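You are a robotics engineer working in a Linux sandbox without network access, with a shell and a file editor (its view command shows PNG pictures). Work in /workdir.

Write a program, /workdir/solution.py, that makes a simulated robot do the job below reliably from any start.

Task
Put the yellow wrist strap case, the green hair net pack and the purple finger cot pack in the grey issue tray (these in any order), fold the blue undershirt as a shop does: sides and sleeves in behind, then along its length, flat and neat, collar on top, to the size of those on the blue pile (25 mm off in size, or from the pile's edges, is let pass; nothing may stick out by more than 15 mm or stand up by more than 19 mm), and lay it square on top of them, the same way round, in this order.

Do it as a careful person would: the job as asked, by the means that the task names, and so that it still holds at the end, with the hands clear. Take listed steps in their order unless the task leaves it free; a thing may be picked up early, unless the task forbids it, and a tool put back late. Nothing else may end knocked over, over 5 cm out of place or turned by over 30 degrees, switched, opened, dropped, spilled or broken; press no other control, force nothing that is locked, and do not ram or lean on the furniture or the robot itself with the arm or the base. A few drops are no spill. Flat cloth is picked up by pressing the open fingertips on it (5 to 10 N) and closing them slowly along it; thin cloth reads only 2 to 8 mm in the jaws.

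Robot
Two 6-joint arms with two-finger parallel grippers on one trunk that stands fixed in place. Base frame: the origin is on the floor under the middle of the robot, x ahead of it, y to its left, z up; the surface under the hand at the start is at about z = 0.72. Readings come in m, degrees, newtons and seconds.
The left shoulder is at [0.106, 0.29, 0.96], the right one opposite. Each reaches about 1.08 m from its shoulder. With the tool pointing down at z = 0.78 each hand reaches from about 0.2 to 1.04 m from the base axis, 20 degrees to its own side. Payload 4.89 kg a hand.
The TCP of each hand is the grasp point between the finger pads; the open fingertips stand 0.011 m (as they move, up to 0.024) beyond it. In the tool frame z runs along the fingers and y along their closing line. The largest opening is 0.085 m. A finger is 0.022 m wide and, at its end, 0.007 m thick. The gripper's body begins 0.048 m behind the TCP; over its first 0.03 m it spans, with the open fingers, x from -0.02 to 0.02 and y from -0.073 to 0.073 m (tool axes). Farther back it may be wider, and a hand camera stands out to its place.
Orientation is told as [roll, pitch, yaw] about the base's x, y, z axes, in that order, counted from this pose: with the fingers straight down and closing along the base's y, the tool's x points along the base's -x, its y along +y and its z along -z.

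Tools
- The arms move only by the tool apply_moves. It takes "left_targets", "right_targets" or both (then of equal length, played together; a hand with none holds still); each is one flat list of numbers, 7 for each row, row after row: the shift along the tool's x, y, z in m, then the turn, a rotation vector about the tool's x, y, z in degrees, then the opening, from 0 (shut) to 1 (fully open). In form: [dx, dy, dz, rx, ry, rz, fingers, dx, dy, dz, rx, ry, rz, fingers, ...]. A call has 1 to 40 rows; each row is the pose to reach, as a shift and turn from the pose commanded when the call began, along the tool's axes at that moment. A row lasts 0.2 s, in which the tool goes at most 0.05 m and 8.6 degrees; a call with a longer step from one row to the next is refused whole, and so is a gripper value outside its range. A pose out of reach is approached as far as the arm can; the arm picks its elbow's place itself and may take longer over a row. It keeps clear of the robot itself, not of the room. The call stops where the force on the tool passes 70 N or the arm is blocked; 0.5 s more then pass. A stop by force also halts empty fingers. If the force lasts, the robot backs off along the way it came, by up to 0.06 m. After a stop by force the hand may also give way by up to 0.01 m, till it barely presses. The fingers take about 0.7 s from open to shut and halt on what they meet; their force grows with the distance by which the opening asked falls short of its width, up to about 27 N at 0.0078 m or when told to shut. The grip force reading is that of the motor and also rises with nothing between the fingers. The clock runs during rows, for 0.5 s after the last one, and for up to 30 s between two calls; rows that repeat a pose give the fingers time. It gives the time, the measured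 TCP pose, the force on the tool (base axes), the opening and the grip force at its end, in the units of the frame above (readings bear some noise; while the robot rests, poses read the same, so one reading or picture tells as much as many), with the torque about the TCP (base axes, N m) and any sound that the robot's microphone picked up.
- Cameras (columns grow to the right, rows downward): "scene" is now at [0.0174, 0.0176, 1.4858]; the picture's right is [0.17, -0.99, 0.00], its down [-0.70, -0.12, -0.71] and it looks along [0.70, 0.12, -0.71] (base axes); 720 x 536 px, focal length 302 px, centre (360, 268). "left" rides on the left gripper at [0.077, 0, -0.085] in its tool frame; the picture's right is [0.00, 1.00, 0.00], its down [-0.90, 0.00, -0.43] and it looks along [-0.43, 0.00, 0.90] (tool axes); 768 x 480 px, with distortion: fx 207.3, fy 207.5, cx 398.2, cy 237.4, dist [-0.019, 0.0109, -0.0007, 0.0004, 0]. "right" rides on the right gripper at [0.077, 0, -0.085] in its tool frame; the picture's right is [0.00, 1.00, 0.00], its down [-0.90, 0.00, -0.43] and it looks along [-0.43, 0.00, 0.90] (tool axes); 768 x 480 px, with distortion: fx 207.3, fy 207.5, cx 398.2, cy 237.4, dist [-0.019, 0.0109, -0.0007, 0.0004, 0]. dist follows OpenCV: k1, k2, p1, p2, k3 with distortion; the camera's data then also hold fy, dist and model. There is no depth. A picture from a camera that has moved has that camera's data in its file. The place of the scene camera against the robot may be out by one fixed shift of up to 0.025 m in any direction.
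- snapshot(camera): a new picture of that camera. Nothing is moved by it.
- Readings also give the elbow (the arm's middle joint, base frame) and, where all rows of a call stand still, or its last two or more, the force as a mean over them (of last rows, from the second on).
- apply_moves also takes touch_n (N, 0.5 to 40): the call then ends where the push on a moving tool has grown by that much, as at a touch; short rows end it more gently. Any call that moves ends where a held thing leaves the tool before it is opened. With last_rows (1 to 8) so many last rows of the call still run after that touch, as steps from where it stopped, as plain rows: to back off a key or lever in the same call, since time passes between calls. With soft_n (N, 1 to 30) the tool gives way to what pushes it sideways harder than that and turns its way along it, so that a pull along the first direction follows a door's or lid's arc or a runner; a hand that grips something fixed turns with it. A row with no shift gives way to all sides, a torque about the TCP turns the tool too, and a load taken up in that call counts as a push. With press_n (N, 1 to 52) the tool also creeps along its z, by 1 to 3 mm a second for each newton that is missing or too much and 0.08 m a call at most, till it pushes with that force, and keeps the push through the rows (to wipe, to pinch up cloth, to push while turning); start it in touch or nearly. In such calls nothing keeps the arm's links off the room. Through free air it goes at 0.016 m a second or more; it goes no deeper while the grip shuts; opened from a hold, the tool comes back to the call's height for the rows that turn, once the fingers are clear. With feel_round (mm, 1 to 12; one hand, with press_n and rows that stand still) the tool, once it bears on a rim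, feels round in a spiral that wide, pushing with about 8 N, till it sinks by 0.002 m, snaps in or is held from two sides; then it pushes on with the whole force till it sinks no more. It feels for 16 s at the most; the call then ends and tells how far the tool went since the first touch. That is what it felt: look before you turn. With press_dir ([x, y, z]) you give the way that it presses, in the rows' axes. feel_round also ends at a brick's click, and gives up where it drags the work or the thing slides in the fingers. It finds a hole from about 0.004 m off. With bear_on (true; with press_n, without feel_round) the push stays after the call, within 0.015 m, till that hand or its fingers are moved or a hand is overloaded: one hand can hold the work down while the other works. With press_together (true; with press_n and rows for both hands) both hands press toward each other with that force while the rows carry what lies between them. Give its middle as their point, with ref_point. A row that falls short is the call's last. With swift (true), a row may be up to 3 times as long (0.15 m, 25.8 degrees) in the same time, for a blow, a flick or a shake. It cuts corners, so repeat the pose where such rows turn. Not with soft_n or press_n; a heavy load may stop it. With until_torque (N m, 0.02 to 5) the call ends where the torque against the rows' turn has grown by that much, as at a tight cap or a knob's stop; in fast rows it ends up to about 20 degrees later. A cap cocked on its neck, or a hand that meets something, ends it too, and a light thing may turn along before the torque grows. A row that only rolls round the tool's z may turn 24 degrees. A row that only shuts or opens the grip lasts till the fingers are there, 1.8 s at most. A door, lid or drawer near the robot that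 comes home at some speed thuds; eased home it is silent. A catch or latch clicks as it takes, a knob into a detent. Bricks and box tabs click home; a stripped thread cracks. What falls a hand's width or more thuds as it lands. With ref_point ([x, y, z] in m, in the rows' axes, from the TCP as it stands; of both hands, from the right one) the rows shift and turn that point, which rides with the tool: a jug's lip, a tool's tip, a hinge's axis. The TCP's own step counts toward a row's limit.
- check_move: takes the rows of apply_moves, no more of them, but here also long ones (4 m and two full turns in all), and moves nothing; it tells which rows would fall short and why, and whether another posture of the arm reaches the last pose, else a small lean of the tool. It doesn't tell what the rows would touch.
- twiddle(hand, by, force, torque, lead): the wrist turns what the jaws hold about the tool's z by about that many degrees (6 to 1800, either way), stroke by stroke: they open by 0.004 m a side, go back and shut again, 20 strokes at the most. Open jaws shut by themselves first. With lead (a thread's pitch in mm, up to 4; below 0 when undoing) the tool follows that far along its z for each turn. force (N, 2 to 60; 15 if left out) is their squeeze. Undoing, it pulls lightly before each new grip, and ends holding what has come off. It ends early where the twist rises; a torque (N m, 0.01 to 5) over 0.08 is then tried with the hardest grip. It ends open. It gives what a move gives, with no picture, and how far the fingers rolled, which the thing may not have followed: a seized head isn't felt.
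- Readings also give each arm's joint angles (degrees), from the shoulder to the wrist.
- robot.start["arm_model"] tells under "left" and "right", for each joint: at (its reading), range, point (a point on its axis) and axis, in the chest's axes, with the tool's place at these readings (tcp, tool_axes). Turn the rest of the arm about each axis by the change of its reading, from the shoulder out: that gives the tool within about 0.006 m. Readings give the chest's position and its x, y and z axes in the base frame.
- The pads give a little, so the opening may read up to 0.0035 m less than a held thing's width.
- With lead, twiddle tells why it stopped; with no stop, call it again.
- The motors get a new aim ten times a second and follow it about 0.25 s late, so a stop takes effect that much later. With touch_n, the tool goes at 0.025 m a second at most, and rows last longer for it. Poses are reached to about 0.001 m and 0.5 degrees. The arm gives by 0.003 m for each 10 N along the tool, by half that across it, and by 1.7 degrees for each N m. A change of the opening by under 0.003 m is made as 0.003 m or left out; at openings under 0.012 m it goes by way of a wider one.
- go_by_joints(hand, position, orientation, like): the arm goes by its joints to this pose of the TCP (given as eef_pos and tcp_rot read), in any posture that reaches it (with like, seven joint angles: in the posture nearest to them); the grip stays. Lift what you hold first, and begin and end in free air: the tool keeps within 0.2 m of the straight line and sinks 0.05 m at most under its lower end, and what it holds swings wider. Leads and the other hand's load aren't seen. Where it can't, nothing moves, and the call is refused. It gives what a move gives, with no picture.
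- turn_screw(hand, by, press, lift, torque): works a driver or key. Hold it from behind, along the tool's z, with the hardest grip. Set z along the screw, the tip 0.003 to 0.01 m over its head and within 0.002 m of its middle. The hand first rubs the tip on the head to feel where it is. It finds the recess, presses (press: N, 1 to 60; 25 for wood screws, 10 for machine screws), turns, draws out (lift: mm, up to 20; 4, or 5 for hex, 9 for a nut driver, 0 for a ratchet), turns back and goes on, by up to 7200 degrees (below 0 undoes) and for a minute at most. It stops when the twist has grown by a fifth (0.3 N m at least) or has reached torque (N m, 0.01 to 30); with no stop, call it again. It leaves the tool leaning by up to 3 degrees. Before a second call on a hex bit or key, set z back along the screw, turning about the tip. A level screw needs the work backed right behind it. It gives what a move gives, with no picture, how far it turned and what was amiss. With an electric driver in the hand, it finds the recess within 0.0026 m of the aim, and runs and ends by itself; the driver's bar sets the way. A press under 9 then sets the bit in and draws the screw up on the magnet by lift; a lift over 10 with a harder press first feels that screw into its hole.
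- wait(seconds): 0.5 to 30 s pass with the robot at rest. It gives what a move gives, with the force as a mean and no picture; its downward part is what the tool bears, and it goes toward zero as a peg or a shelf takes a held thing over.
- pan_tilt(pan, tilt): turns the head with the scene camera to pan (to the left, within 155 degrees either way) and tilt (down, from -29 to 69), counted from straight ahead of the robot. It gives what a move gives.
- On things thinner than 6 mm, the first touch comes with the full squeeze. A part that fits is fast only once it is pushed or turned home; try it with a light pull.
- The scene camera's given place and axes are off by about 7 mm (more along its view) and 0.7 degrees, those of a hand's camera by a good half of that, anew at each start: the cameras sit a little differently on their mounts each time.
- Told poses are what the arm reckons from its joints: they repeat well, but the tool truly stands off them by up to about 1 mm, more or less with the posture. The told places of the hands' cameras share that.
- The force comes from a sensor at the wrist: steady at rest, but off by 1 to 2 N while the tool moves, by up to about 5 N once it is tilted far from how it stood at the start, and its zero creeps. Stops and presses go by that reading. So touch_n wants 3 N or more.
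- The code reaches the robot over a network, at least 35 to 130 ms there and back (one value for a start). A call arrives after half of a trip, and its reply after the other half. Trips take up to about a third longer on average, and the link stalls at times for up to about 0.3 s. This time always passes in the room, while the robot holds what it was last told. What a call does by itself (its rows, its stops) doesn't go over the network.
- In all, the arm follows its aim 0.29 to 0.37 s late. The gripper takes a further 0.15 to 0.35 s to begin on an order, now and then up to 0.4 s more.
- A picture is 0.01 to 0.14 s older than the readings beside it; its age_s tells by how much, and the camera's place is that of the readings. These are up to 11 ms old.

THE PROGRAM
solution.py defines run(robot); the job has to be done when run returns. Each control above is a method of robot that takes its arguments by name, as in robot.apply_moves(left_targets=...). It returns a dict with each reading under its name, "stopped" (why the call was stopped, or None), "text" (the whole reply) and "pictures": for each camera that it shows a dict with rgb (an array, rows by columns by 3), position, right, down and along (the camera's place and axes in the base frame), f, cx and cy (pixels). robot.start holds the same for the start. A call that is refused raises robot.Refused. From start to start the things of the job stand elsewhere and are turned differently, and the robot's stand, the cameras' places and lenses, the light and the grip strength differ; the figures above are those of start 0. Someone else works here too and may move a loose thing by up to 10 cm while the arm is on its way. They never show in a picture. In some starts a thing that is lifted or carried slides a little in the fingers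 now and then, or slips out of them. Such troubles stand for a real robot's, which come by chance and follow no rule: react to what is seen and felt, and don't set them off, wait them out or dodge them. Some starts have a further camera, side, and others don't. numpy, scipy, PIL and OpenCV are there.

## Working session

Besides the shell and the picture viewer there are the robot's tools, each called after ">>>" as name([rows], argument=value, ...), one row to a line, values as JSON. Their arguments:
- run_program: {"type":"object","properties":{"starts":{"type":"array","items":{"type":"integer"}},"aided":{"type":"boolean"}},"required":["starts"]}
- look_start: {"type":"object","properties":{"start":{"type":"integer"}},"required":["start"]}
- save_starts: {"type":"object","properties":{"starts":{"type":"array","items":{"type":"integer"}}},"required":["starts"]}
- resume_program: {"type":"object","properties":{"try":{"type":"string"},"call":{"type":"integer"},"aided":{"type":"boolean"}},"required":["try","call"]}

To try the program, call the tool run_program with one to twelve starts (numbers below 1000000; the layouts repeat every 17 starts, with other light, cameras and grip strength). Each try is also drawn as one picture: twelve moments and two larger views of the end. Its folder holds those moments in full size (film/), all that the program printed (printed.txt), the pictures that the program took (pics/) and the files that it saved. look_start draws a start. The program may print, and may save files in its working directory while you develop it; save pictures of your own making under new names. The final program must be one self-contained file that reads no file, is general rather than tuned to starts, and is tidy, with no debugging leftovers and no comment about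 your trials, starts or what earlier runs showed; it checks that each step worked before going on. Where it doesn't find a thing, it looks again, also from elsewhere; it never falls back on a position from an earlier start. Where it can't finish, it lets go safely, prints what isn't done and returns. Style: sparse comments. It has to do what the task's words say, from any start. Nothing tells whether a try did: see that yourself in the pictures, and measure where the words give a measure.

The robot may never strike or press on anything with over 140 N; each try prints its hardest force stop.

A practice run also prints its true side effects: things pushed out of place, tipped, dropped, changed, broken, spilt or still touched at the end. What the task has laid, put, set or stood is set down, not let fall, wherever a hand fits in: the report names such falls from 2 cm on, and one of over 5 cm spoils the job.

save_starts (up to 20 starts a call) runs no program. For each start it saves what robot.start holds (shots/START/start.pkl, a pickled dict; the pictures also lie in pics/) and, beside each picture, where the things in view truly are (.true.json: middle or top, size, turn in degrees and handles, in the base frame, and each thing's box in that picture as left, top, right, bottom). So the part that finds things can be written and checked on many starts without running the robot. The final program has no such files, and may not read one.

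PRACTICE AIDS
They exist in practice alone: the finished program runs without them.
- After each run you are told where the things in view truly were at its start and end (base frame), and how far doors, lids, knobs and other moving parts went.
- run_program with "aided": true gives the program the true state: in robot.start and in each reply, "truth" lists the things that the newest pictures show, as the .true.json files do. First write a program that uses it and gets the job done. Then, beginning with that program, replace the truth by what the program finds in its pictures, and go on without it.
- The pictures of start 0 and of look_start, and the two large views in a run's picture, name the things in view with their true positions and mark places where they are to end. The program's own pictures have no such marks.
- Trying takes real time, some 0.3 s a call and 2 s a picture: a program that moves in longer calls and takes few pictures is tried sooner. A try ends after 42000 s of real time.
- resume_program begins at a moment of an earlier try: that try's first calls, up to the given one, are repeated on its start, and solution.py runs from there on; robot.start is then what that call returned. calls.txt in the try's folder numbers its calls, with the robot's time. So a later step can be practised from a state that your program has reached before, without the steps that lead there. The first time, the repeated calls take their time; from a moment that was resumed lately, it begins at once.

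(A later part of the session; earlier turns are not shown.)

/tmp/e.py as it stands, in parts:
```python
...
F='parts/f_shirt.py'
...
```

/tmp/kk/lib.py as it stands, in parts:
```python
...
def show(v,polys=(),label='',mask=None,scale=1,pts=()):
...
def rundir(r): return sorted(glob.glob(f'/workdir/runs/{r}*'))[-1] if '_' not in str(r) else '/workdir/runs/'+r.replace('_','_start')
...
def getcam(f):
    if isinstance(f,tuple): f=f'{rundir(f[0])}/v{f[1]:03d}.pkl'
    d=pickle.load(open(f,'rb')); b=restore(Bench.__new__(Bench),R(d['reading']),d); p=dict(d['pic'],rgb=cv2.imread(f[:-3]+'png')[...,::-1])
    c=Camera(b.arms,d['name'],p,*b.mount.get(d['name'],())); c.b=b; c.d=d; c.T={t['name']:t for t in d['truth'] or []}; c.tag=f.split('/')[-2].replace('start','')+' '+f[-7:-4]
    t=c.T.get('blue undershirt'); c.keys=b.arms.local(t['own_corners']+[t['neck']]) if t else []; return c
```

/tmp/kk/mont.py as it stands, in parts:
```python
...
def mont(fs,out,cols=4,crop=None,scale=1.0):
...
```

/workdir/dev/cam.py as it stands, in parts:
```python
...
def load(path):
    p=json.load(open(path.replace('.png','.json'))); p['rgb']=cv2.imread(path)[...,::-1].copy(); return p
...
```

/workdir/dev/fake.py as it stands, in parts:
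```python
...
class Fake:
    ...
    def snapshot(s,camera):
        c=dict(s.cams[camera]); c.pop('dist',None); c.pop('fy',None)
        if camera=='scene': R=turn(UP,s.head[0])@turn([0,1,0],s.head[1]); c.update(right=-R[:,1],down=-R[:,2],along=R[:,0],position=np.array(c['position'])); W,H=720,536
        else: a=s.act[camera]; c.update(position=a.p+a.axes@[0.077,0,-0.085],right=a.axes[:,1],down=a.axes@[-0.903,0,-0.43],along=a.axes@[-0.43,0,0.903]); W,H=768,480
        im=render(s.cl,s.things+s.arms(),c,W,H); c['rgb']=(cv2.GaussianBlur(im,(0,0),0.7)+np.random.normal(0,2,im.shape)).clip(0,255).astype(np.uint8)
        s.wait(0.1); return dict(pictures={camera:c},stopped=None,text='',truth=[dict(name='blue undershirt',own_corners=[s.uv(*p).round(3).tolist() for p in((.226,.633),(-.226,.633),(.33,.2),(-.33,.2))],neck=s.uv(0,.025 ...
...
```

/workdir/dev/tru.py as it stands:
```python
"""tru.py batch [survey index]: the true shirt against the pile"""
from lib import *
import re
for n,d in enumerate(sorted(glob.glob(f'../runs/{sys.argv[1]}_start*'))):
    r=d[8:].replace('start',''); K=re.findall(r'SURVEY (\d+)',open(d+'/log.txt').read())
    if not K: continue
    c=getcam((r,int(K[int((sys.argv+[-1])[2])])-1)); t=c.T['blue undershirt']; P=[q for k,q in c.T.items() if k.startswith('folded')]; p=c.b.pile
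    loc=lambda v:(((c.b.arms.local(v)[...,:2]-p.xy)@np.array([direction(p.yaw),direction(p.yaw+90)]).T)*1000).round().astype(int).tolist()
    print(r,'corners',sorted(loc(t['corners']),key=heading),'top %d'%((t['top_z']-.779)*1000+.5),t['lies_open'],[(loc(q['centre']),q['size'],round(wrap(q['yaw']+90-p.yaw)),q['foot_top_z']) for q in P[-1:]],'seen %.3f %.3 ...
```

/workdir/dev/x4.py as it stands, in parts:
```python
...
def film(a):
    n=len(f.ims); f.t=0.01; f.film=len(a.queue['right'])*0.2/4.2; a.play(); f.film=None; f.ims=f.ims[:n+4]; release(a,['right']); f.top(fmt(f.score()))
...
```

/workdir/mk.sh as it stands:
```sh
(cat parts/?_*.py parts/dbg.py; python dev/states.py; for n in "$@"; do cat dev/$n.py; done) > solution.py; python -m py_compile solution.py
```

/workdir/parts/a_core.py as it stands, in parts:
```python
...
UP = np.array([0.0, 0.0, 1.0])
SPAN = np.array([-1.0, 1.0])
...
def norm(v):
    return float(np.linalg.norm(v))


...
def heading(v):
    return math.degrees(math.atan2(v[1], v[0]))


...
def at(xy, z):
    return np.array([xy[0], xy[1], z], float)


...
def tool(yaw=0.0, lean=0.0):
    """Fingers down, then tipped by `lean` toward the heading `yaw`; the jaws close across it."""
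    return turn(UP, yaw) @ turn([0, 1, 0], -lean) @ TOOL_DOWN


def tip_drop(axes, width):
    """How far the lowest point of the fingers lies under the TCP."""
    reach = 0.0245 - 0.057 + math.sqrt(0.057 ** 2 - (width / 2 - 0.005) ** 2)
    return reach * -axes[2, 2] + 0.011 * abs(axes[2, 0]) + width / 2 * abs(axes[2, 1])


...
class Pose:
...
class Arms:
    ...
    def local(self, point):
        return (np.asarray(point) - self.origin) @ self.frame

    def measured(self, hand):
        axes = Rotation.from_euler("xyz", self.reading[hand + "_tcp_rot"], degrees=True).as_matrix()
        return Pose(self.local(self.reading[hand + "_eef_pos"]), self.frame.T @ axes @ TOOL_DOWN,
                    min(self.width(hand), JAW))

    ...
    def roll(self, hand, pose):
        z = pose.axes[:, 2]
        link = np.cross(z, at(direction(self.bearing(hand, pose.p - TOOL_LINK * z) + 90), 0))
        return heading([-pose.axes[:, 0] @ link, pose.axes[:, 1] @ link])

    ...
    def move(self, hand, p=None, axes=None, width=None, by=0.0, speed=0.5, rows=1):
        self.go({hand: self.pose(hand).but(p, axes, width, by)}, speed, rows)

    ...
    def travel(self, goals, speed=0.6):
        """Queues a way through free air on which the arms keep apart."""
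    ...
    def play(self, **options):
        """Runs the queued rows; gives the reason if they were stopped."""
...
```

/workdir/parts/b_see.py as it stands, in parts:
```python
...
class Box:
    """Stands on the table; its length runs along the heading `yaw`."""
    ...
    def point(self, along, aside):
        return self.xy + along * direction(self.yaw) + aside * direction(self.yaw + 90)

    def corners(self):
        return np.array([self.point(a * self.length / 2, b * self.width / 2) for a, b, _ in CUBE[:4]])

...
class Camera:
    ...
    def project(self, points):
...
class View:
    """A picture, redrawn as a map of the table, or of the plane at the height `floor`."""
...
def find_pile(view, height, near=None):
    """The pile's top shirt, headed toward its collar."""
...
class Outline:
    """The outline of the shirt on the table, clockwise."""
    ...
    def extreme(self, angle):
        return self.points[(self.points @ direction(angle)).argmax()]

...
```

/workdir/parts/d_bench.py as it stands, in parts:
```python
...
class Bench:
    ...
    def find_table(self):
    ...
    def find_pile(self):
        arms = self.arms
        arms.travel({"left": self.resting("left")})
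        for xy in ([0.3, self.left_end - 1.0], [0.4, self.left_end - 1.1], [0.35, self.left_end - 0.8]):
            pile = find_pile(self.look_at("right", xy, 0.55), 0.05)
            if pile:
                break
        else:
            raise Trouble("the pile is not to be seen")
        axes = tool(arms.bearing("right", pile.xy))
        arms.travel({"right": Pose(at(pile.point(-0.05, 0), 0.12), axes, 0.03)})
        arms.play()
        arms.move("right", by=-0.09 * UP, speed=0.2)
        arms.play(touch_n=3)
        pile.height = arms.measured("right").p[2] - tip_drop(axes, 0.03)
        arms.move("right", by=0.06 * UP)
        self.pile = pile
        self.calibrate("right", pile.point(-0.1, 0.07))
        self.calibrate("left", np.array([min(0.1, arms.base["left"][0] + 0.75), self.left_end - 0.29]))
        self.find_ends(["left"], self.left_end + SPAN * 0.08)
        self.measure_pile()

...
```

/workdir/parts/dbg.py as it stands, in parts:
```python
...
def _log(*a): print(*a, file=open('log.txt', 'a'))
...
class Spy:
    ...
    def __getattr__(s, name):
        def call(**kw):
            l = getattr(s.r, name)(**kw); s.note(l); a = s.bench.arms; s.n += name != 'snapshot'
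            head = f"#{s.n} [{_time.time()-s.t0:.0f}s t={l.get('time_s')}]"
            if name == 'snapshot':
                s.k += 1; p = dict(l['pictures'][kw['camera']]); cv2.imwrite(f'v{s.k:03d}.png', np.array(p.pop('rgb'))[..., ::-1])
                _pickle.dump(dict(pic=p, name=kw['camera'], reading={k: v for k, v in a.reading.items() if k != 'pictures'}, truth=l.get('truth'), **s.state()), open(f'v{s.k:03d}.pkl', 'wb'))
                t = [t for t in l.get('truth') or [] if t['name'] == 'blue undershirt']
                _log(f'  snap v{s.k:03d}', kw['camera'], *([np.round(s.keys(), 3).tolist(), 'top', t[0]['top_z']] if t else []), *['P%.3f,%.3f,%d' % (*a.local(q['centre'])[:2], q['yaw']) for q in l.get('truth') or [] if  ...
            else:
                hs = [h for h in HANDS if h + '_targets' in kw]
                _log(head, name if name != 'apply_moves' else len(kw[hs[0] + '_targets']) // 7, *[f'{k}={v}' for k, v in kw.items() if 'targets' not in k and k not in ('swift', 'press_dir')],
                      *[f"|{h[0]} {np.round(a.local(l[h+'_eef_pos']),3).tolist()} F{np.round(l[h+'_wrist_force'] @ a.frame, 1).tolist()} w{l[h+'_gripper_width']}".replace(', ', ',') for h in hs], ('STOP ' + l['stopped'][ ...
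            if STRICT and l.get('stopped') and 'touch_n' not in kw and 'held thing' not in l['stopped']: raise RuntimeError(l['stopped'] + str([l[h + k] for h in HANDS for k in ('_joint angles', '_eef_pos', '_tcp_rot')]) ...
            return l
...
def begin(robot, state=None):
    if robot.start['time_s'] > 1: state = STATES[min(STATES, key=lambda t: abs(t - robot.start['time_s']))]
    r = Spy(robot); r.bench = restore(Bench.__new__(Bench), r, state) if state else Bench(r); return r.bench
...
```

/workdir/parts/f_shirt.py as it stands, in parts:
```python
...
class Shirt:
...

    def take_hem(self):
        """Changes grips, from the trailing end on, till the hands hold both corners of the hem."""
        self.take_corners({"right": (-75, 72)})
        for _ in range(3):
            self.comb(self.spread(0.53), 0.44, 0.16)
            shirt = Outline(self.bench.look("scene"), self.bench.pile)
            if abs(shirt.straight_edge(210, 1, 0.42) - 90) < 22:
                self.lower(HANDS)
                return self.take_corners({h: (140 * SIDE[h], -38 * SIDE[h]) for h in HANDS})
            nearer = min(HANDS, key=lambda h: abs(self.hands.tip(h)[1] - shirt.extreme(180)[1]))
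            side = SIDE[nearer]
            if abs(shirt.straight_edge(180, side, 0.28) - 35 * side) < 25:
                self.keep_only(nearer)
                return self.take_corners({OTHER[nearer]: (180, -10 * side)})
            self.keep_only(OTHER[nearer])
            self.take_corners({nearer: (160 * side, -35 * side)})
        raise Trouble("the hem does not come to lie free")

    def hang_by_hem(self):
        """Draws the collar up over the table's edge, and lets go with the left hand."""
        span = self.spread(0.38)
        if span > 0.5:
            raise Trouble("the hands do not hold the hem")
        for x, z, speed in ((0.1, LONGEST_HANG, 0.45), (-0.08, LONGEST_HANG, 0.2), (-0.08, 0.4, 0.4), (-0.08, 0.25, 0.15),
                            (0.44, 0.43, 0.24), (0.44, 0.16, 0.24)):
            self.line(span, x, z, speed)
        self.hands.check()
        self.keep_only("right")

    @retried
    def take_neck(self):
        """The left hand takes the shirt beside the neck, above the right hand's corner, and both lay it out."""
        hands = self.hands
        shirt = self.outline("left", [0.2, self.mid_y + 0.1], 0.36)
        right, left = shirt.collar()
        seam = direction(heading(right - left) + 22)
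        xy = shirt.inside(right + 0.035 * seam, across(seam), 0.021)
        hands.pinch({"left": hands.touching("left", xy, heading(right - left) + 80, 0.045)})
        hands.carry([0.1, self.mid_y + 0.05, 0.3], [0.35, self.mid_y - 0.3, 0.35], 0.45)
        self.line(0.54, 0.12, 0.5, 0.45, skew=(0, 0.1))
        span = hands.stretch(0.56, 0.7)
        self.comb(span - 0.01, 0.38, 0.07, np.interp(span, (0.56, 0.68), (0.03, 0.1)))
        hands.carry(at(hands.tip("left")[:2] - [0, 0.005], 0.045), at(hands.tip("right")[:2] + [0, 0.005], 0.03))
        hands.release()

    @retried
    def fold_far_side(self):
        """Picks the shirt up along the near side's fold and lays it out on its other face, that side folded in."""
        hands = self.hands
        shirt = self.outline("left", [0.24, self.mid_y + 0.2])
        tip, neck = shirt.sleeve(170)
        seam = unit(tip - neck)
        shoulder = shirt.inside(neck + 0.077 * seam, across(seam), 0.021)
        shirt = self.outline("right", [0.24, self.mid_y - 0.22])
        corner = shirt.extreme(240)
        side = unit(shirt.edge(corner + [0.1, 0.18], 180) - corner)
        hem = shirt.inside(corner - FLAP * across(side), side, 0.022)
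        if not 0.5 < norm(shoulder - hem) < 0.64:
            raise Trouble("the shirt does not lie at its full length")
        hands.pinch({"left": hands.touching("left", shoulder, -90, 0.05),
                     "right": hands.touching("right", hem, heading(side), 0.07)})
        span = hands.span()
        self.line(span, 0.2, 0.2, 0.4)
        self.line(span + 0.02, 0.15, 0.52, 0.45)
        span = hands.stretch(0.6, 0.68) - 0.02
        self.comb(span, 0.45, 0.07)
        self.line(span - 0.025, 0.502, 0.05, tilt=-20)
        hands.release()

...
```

View /workdir/v/a.png

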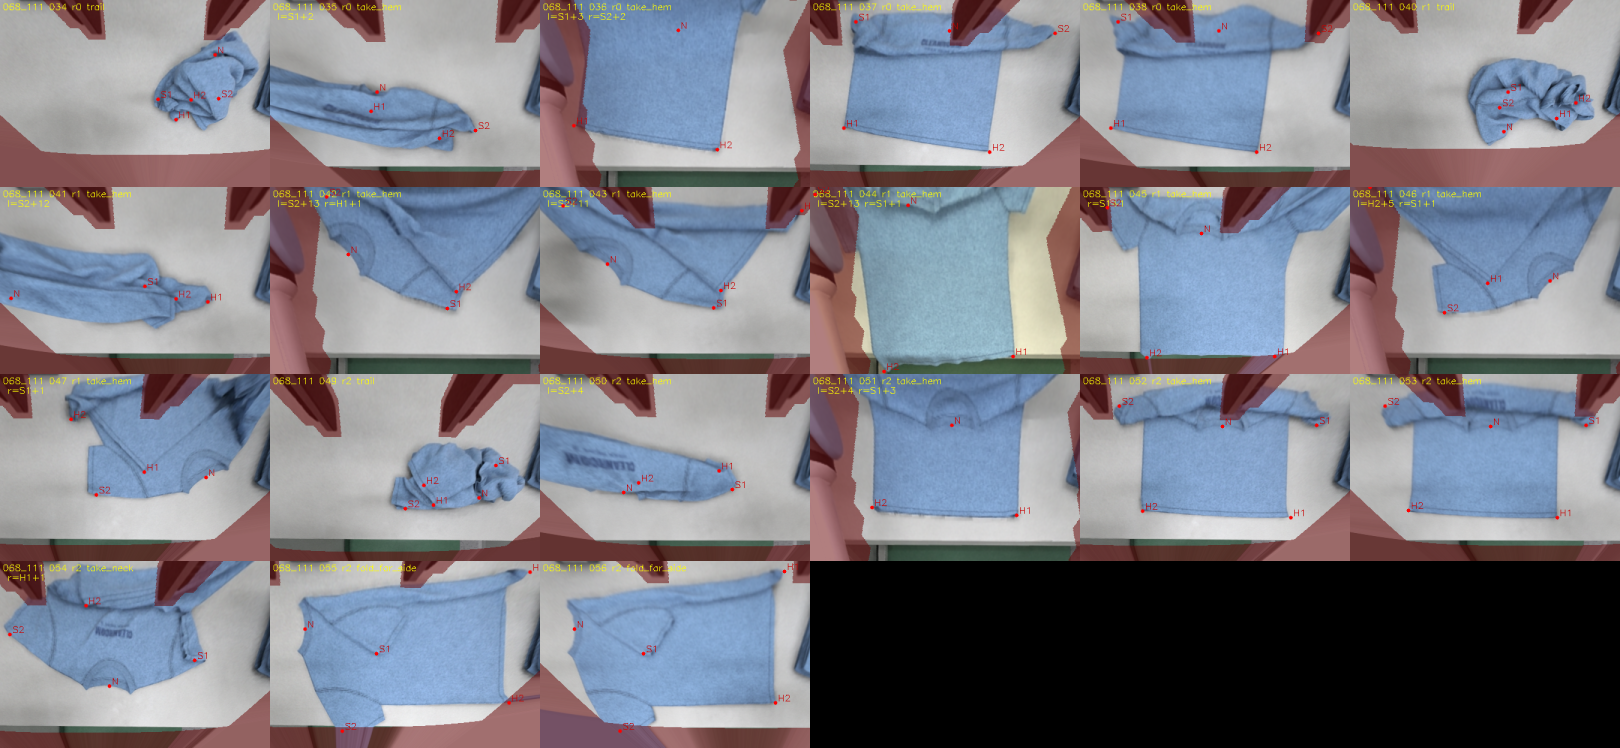

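View /workdir/v/b.png

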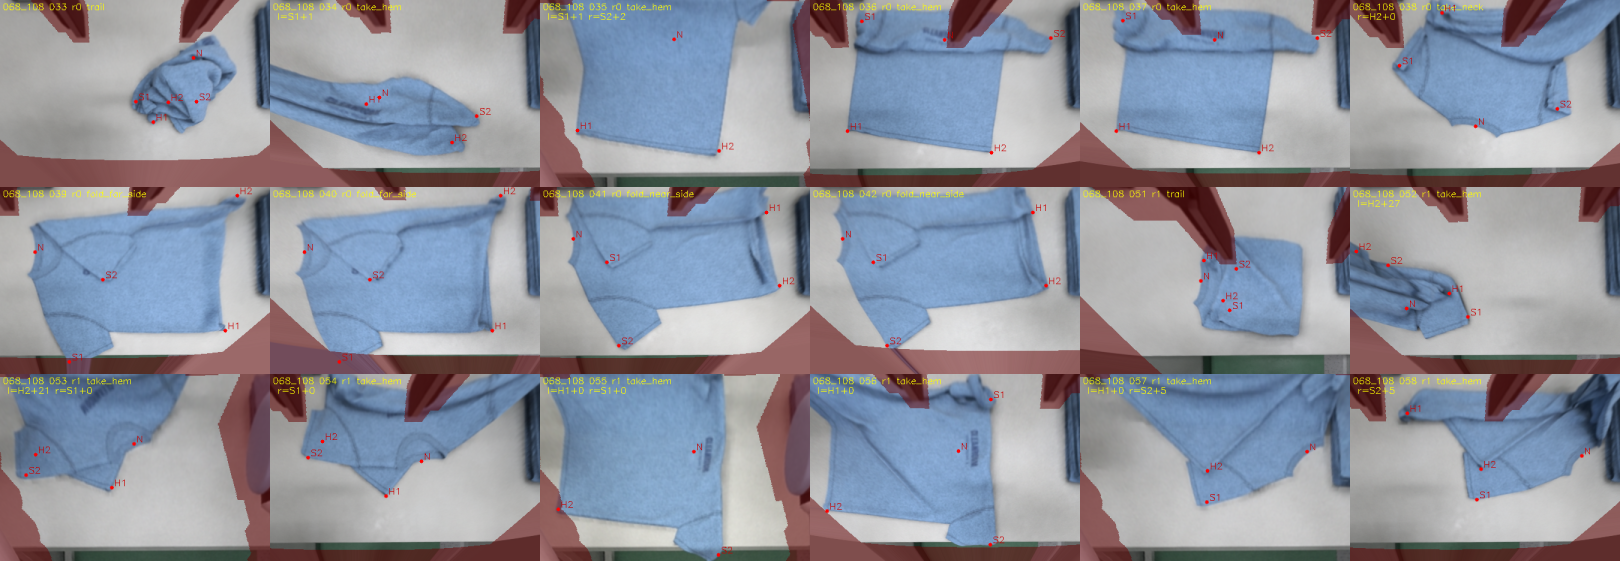

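```bash
cd /workdir/dev && cat > sp.py <<'EOF'
"""sp.py batches: every stretch: span, tension, widths"""
import re,glob,sys,numpy as np
for d in sorted(sum((glob.glob(f'../runs/{b}_start*') for b in sys.argv[1].split(',')),[])):
    o=[]
    for l in open(d+'/log.txt'):
        if l.startswith('STAGE'): st=l.split()[1]
        m=re.findall(r'\|[lr] (\[.*?\]) F(\[.*?\]) w([\d.]+)',l)
        if 'touch_n=3' in l and len(m)==2:
            p=[np.array(eval(x[0])) for x in m]; F=[np.array(eval(x[1])) for x in m]; s=np.linalg.norm(p[0]-p[1])
            o.append('%s %d %.0fN %.1f/%.1f%s'%({'take_hem':'T','hang_by_hem':'H','take_neck':'N','fold_far_side':'F'}.get(st,'f'),s*1000,(F[1]-F[0])@(p[0]-p[1])/s/2,float(m[0][2])*1e3,float(m[1][2])*1e3,'!' if 'held thing' in l else '' if 'STOP' in l else '~'))
    print(d[9:].replace('start',''),' | '.join(o))
EOF
python sp.py 067,068; grep -h "held thing" ../runs/06[5-8]*/log.txt | cut -c1-150; python - <<'EOF'
from lib import *
import re
ims=[]
for r in '067_91 068_108 067_90 067_92 067_100 067_95 068_105 068_106'.split():
  for stg in ('fold_far_side','fold_near_side'):
    t=open(rundir(r)+'/log.txt').read().split('STAGE '+stg)[1]; k=re.findall(r'snap v(\d+) right',t)
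    c=getcam((r,int(k[0]))); n=Outline(View(c),c.b.pile).extreme(235)
    v=View(c,x=(n[0]-0.03,n[0]+0.42),y=(n[1]-0.04,n[1]+0.16),step=0.001,floor=0.005); ims.append(show(v,[],c.tag))
mont(ims,'/workdir/v/b.png',8,scale=1)
EOF
```

```text
67_100 T 632 2N 3.6/4.0 | H 471 2N 2.3/3.6 | N 652 2N 3.6/3.6 | F 634 3N 3.6/5.9
67_101 T 619 3N 3.9/4.3 | H 486 2N 2.3/2.7 | N 665 2N 3.5/2.7 | F 639 2N 4.3/4.3 | T 716 2N 3.1/3.9 | T 687 3N 3.1/3.9 | H 484 3N 2.3/2.7 | N 667 1N 3.1/2.7 | F 644 3N 3.9/4.3
67_102 T 660 3N 6.9/3.9 | H 495 2N 2.3/2.8 | N 669 1N 2.8/2.8 | F 643 3N 3.7/5.5
67_104 T 641 3N 6.6/3.1 | H 497 2N 2.3/2.7 | N 675 2N 3.1/2.7 | F 636 2N 3.5/3.9
67_90 T 645 2N 5.7/4.5 | H 491 3N 2.7/2.7 | N 653 1N 3.3/2.7 | F 640 2N 4.8/6.3
67_91 T 614 2N 5.5/4.1 | H 498 3N 2.0/2.9 | N 650 2N 3.2/2.9 | F 601 3N 4.3/7.2 | T 533 1N 3.2/4.3 | T 460 2N 3.2/4.1 | T 476 2N 3.2/4.1
67_92 T 633 2N 6.4/4.5 | H 488 1N 1.6/2.9 | N 681 2N 4.0/2.9 | F 642 3N 4.5/4.8
67_93 T 646 2N 5.6/3.6 | H 497 3N 2.4/3.6 | N 674 1N 3.2/3.6 | F 636 3N 4.0/6.8
67_94 T 641 2N 6.1/5.1 | H 505 2N 3.2/2.9 | N 668 1N 3.2/2.9 | F 639 3N 4.0/4.4
67_95 T 634 3N 2.8/3.6 | T 591 2N 2.8/3.2 | H 483 2N 2.0/2.8 | N 663 2N 4.3/2.8 | F 633 3N 3.6/5.2
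67_96 T 625 3N 6.0/5.2 | H 494 3N 4.1/3.2 | N 670 1N 3.6/3.2 | F 646 3N 4.3/4.3
67_97 T 651 2N 6.0/5.3 | H 491 2N 2.4/2.9 | N 680 2N 2.4/2.9 | F 640 3N 4.1/4.3
68_103 T 637 2N 6.8/5.3 | H 479 2N 3.4/2.7 | N 699 -0N 0.0/2.7!
68_105 T 651 2N 5.6/3.2 | H 479 2N 3.2/2.8 | N 670 1N 3.2/2.8 | F 641 2N 4.0/4.4
68_106 T 628 2N 3.7/3.7 | H 487 3N 3.0/2.2 | N 684 3N 3.3/2.2 | F 645 3N 4.1/4.8
68_107 T 655 3N 6.8/3.6 | H 490 2N 2.7/2.7 | N 646 0N 2.7/2.7 | F 642 2N 4.4/4.4
68_108 T 651 2N 6.7/4.3 | H 474 2N 2.3/2.9 | N 655 2N 3.2/2.9 | F 601 2N 4.1/4.3 | T 544 2N 3.5/3.2 | T 539 3N 3.2/3.2 | T 738 3N 2.9/4.3 | T 684 2N 4.1/2.3 | T 745 2N 3.5/2.9 | T 711 2N 3.2/2.9 | H 480 2N 2.0/2.9 | N 661 2N 4.1/2.9 | F 619 3N 4.1/6.4
68_109 T 638 2N 5.3/5.3 | H 496 2N 2.4/3.1 | N 685 2N 3.6/3.1 | F 641 3N 4.3/6.0
68_110 T 625 2N 6.5/4.0 | H 472 2N 2.9/3.2 | N 659 2N 3.6/3.2 | F 636 2N 4.3/6.5
68_111 T 641 2N 6.4/6.4 | H 522 3N 1.7/3.5 | T 760 2N 1.7/3.2~ | T 607 2N 1.7/3.2 | T 744 2N 3.2/3.2 | T 680 3N 3.5/3.5 | H 496 2N 2.9/2.3 | N 695 2N 4.1/2.3 | F 650 -0N 0.0/3.5
68_112 T 642 2N 4.5/2.4 | H 444 1N 3.9/3.6 | N 658 2N 3.3/3.6 | F 636 2N 4.5/4.5
68_113 T 654 2N 5.4/4.4 | H 490 2N 4.1/2.7 | N 675 2N 2.7/2.7 | F 639 3N 3.7/6.5
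68_117 T 640 2N 4.1/3.3 | T 548 3N 3.7/3.0 | H 448 2N 4.4/3.0 | N 664 2N 3.7/3.0 | F 642 3N 4.1/5.2
68_118 T 659 2N 6.0/2.4 | H 491 2N 2.4/3.6 | N 667 1N 3.6/3.6 | F 638 3N 4.1/5.2
#170 [6605s t=494.1] 3 |l [0.197,0.364,0.027] F[0.5,-0.9,2.4] w0.0045 |r [0.504,-0.084,0.033] F[-2.1,0.4,3.7] w0.0032 STOP  row 3 (right hand): the he
#87 [1527s t=201.9] 16 |l [0.178,0.201,0.345] F[-0.2,-1.0,-0.8] w0.0 |r [0.347,-0.187,0.203] F[-0.4,-0.9,0.3] w0.0028 STOP  row 4 (left hand): the hel
#123 [4739s t=347.2] 3 |l [0.227,0.27,0.028] F[0.9,-1.3,3.7] w0.0157 |r [0.389,-0.293,0.034] F[0.1,-0.7,3.3] w0.0011 STOP  row 3 (right hand): the hel
#15 [29s t=30.8] 8 |l [0.244,0.27,0.078] F[-0.4,-0.5,-0.4] w0.0424 STOP  row 5 (left hand): the held thing left the tool; the comman
#85 [1892s t=219.2] 10 |l [0.181,-0.058,0.734] F[-0.8,-2.5,0.3] w0.0 |r [0.098,-0.527,0.332] F[0.3,-0.3,-0.3] w0.0851 STOP  row 8 (left hand): the hel
#16 [46s t=45.4] 31 |l [0.16,0.384,0.076] F[0.6,-0.4,-1.0] w0.04 STOP  row 30 (left hand): the held thing left the tool; the comma
#77 [1366s t=183.2] 2 touch_n=3 |l [0.12,0.294,0.511] F[-0.3,-0.1,0.2] w0.0 |r [0.121,-0.394,0.639] F[-0.4,-0.6,-0.4] w0.0027 STOP  row 2 (left hand):
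#15 [33s t=30.7] 12 |l [0.236,0.353,0.077] F[0.0,0.2,-0.5] w0.0417 STOP  row 5 (left hand): the held thing left the tool; the comman
```

View /workdir/v/b.png

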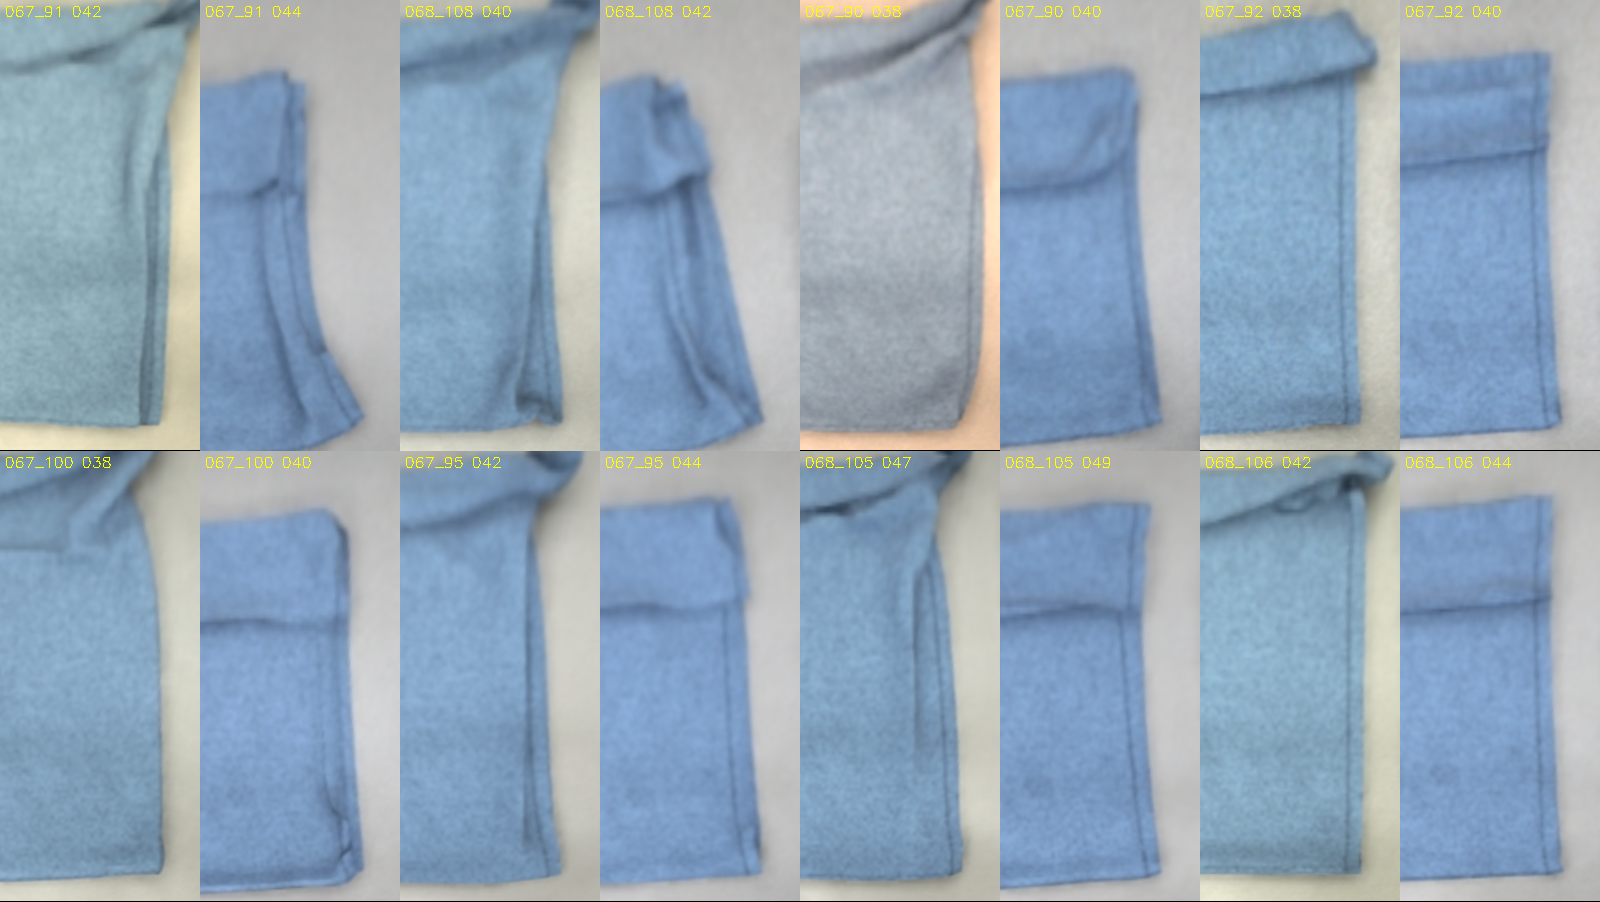

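```bash
cd /workdir/dev && python fin.py 068_105,068_106,068_107,068_108,068_109,068_110,068_112,068_113,068_117,068_118 -1 | cut -d' ' -f1,7-10; python tru.py 068 | tr -d ',' | cut -c1-76
```

```text
068_105 [[-11.0, 13.0], [2.0, 1.0]]
068_106 [[-9.0, 10.0], [-4.0, 5.0]]
068_107 [[-9.0, 2.0], [-7.0, 4.0]]
068_108 [[-22.0, 3.0], [2.0, -0.0]]
068_109 [[-5.0, 4.0], [-4.0, -4.0]]
068_110 [[-7.0, 0.0], [-1.0, -1.0]]
068_112 [[-15.0, 1.0], [20.0, -7.0]]
068_113 [[-13.0, 18.0], [8.0, -11.0]]
068_117 [[-6.0, 9.0], [7.0, -10.0]]
068_118 [[-17.0, 11.0], [3.0, -6.0]]
068_105 corners [[-140 -153] [166 -151] [155 141] [-160 119]] top 34 0.28 [(
068_106 corners [[-154 -137] [159 -140] [149 142] [-149 143]] top 34 0.28 [(
068_107 corners [[-156 -131] [160 -142] [153 137] [-153 138]] top 37 0.27 [(
068_108 corners [[-150 -136] [169 -138] [151 140] [-148 139]] top 33 0.27 [(
068_109 corners [[-154 -153] [150 -148] [153 119] [-169 128]] top 35 0.28 [(
068_110 corners [[-143 -159] [166 -148] [151 141] [-160 122]] top 35 0.28 [(
068_112 corners [[-126 -158] [184 -141] [156 136] [-150 112]] top 32 0.27 [(
068_113 corners [[-136 -174] [175 -145] [149 131] [-163 97]] top 30 0.28 [([
068_117 corners [[-144 -168] [165 -151] [148 132] [-164 113]] top 31 0.28 [(
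068_118 corners [[-142 -153] [167 -139] [158 131] [-155 124]] top 34 0.28 [(
```

View /workdir/v/a.png

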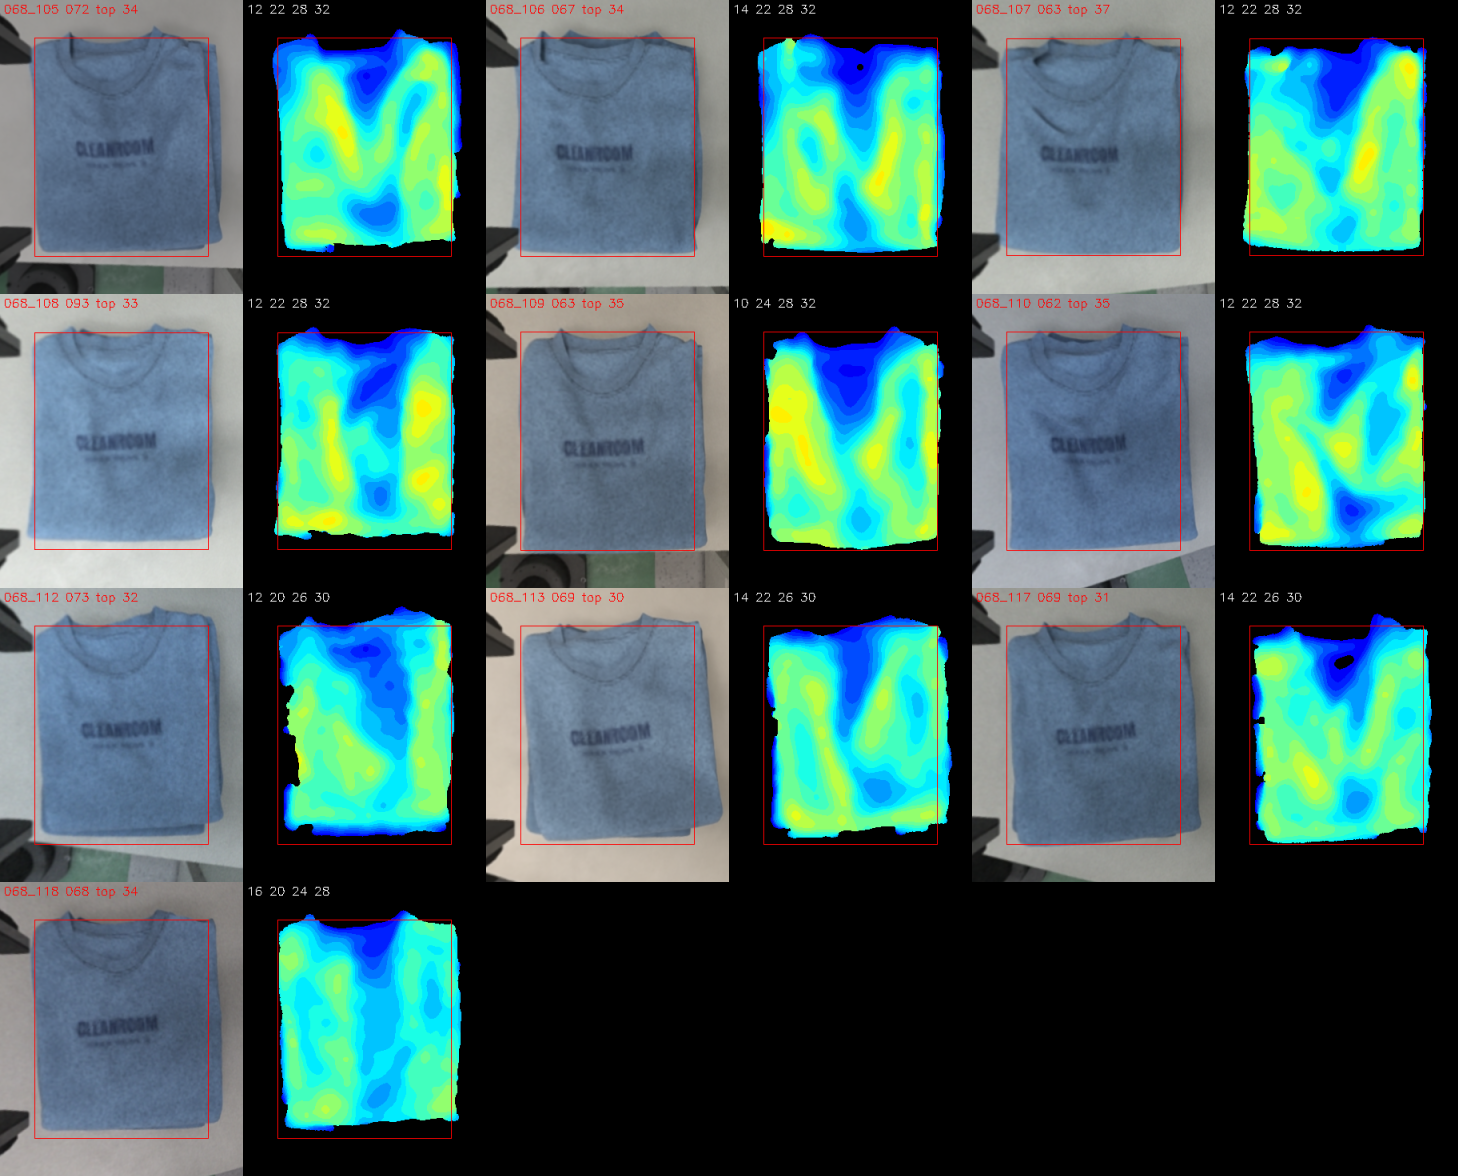

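```bash
cd /workdir/dev && python - <<'EOF'
from lib import *
import re
ims=[]
for r in '068_113 068_117 068_107'.split():
    t=open(rundir(r)+'/log.txt').read(); k=re.findall(r'snap v(\d+) right',t.split('STAGE lay_on_pile')[-1].split('STAGE')[0]); K=re.findall(r'SURVEY (\d+)',t)
    for kk in (int(k[-1]),int(K[0])-1):
        c=getcam((r,kk)); p=getcam((r,int(K[0]))).b.pile; a=c.b.arms
        v=View(c,x=p.xy[0]+SPAN*0.25,y=p.xy[1]+SPAN*0.22,step=0.001,floor=0.052)
        P=[q for q in c.d['truth'] if q['name'].startswith('folded')]; print(r,[(q['centre'],q['size'],q['yaw'],q['foot_top_z']) for q in P])
        q=max(P,key=lambda q:q['centre'][2]); B=Box(*a.local(q['centre'])[:2],q['yaw']+90-heading(a.frame[:,0]),q['size'][1],q['size'][0],0)
        ims.append(show(v,[p.corners(),B.corners()],c.tag,pts=a.local(c.T['blue undershirt']['corners']) if kk>int(k[-1]) else []))
mont(ims[::2]+ims[1::2],'/workdir/v/b.png',3,scale=1)
EOF
```

```text
068_113 [([0.793, -0.428, 0.769], [0.286, 0.372, 0.02], -72.0, [0.759, 0.779]), ([0.806, -0.431, 0.749], [0.286, 0.372, 0.02], -71.0, [0.736, 0.761]), ([0.799, -0.424, 0.729], [0.286, 0.372, 0.02], -74.0, [0.716, 0.742])]
068_113 [([0.795, -0.428, 0.769], [0.286, 0.372, 0.02], -73.0, [0.759, 0.779]), ([0.806, -0.431, 0.749], [0.286, 0.372, 0.02], -71.0, [0.736, 0.761]), ([0.799, -0.424, 0.729], [0.286, 0.372, 0.02], -74.0, [0.716, 0.742])]
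068_117 [([0.743, -0.378, 0.769], [0.286, 0.372, 0.02], -76.0, [0.759, 0.779]), ([0.757, -0.377, 0.749], [0.286, 0.372, 0.02], -75.0, [0.736, 0.761]), ([0.75, -0.371, 0.729], [0.286, 0.372, 0.02], -78.0, [0.716, 0.742])]
068_117 [([0.745, -0.378, 0.769], [0.286, 0.372, 0.02], -76.0, [0.759, 0.779]), ([0.757, -0.377, 0.749], [0.286, 0.372, 0.02], -75.0, [0.736, 0.761]), ([0.75, -0.371, 0.729], [0.286, 0.372, 0.02], -78.0, [0.716, 0.742])]
068_107 [([0.754, -0.388, 0.769], [0.286, 0.372, 0.02], -97.0, [0.759, 0.779]), ([0.771, -0.396, 0.749], [0.286, 0.372, 0.02], -96.0, [0.736, 0.761]), ([0.765, -0.391, 0.729], [0.286, 0.372, 0.02], -98.0, [0.716, 0.742])]
068_107 [([0.755, -0.388, 0.769], [0.286, 0.372, 0.02], -97.0, [0.759, 0.779]), ([0.771, -0.396, 0.749], [0.286, 0.372, 0.02], -96.0, [0.736, 0.761]), ([0.765, -0.391, 0.729], [0.286, 0.372, 0.02], -98.0, [0.716, 0.742])]
```

View /workdir/v/b.png

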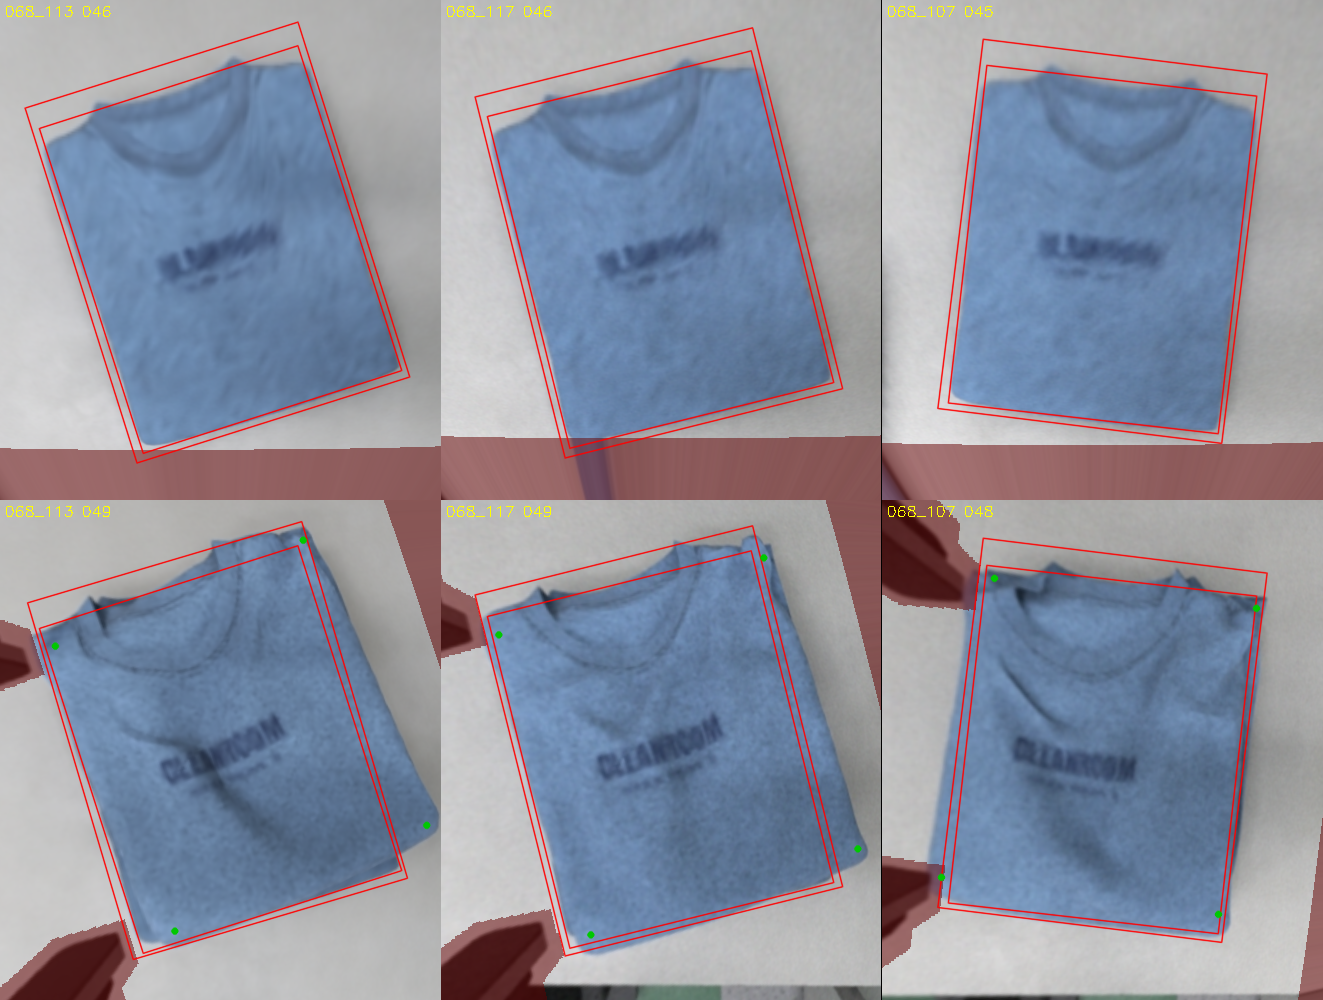

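```bash
cd /workdir/dev && python - <<'EOF'
from lib import *
import re
ims=[]; r='068_107'
t=open(rundir(r)+'/log.txt').read()
ks=[re.findall(r'snap v(\d+) right',t.split('STAGE '+s)[1])[0] for s in ('trail','fold_far_side')]+[re.findall(r'snap v(\d+) scene',t)[-1]]+[re.findall(r'snap v(\d+) left',t.split('STAGE lay_on_pile')[1])[0]]
for k in ks:
    c=getcam((r,int(k))); a=c.b.arms; S=4
    im=cv2.resize(np.ascontiguousarray(c.picture['rgb'][...,::-1]),None,fx=S,fy=S,interpolation=cv2.INTER_CUBIC); allp=[]
    for q,col in zip(sorted([q for q in c.d['truth'] if q['name'].startswith('folded')],key=lambda q:-q['centre'][2]),[(0,0,255),(0,255,0),(0,255,255)]):
        m=a.local(q['centre']); B=Box(*m[:2],q['yaw']+90-heading(a.frame[:,0]),q['size'][1],q['size'][0],0); C=B.corners()
        u=(c.project(np.insert(np.linspace(C,np.roll(C,1,0),10,axis=1),2,m[2],axis=2))+0.5)*S; cv2.polylines(im,list(np.int32(u)),False,col,1,cv2.LINE_AA); allp.append(u.reshape(-1,2))
    if allp:
        u=np.vstack(allp); m=(u.min(0)+u.max(0))/2; ims.append(cv2.getRectSubPix(im,(800,760),tuple(m.tolist())))
mont(ims,'/workdir/v/b.png',2,scale=0.8)
EOF
```

```text
(no output)
```

View /workdir/v/b.png

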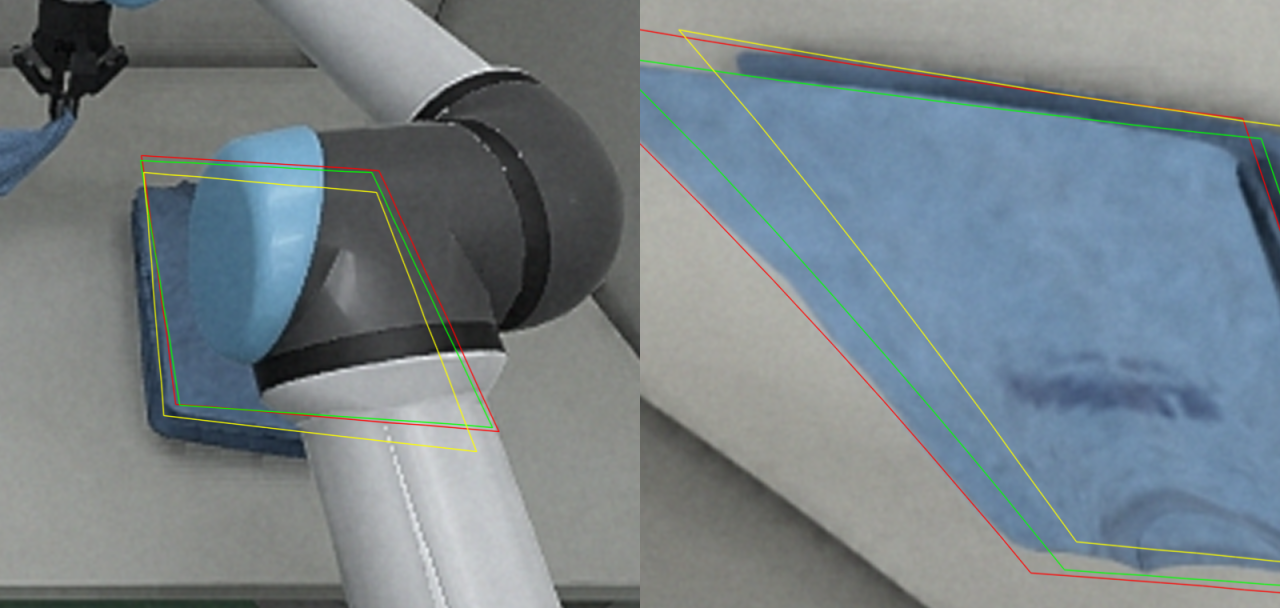

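```bash
cd /workdir && python - <<'EOF'
import cv2,json,glob
im=cv2.imread('runs/068_start118/film.png'); print(im.shape); h=im.shape[0]
cv2.imwrite('v/a.png',im[int(h*0.52):])
for f in glob.glob('shots/5/pics/*.true.json')+glob.glob('shots/13/pics/000_scene.true.json'):
    j=json.load(open(f)); print(f,list(j),[ (t['name'],list(t)[1:]) if 'shirt' in t['name'] or 'pile' in t['name'] else t['name'] for t in j['things']])
print([ (t['name'],t.get('size'),t.get('foot_top_z')) for t in j['things']])
EOF
cat > dev/m4.py <<'EOF'
@logged
def run(robot):
    b=begin(robot); a=b.arms; b.find_table(); b.find_pile(); p=b.pile
    q=max([q for q in b.robot.snapshot(camera='right')['truth'] if q['name'].startswith('folded')],key=lambda q:q['centre'][2])
    T=Box(*a.local(q['centre'])[:2],q['yaw']+90-heading(a.frame[:,0]),0.372,0.286,0)
    _log('PILE',p.xy,p.yaw,p.length,p.width,p.height,T.xy,T.yaw)
    for pl,n in [((d,0.12),(1,0)) for d in (0.19,0.18,0.17,0.16,0.15)]+[((d,0),(1,0)) for d in (0.18,0.165,0.15,0.11)]+[((-d,0),(-1,0)) for d in (0.188,0.181,0.174,0.167)]+[((0,d),(0,1)) for d in (0.146,0.139,0.132,0.125)]+[((0,-d),(0,-1)) for d in (0.146,0.139,0.132,0.125)]:
        axes=tool(T.yaw+90*abs(n[0])); xy=T.point(*(np.array(pl)+0.007*np.array(n))); z=tip_drop(axes,0)
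        a.travel({'right':Pose(at(xy,0.07+z),axes,0.0)}); a.play(); a.move('right',by=-0.024*UP); s=a.play(touch_n=3)
        _log('PROBE',pl,bool(s),round(a.measured('right').p[2]-z,4)); a.move('right',at(xy,0.07+z))
    a.play()
EOF
sh mk.sh m4
```

```text
(1000, 1280, 3)
shots/5/pics/000_scene.true.json ['time_s', 'things'] ['yellow wrist strap case', 'tray', 'green hair net pack', 'purple finger cot pack', ('blue undershirt', ['centre', 'corners', 'top_z', 'own_corners', 'lies_open', 'neck', 'box'])]
shots/5/pics/000_right.true.json ['time_s', 'things'] ['yellow wrist strap case', 'tray', 'green hair net pack', 'purple finger cot pack', ('blue undershirt', ['centre', 'corners', 'top_z', 'own_corners', 'lies_open', 'neck', 'box'])]
shots/5/pics/000_left.true.json ['time_s', 'things'] ['yellow wrist strap case', 'tray', 'green hair net pack', 'purple finger cot pack', ('blue undershirt', ['centre', 'corners', 'top_z', 'own_corners', 'lies_open', 'neck', 'box'])]
shots/13/pics/000_scene.true.json ['time_s', 'things'] ['yellow wrist strap case', 'tray', 'green hair net pack', 'purple finger cot pack', ('blue undershirt', ['centre', 'corners', 'top_z', 'own_corners', 'lies_open', 'neck', 'box'])]
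[('yellow wrist strap case', [0.08, 0.048, 0.026], [0.72, 0.746]), ('tray', [0.134, 0.204], None), ('green hair net pack', [0.084, 0.044, 0.03], [0.72, 0.75]), ('purple finger cot pack', [0.076, 0.034, 0.03], [0.72, 0.75]), ('blue undershirt', None, None)]
```

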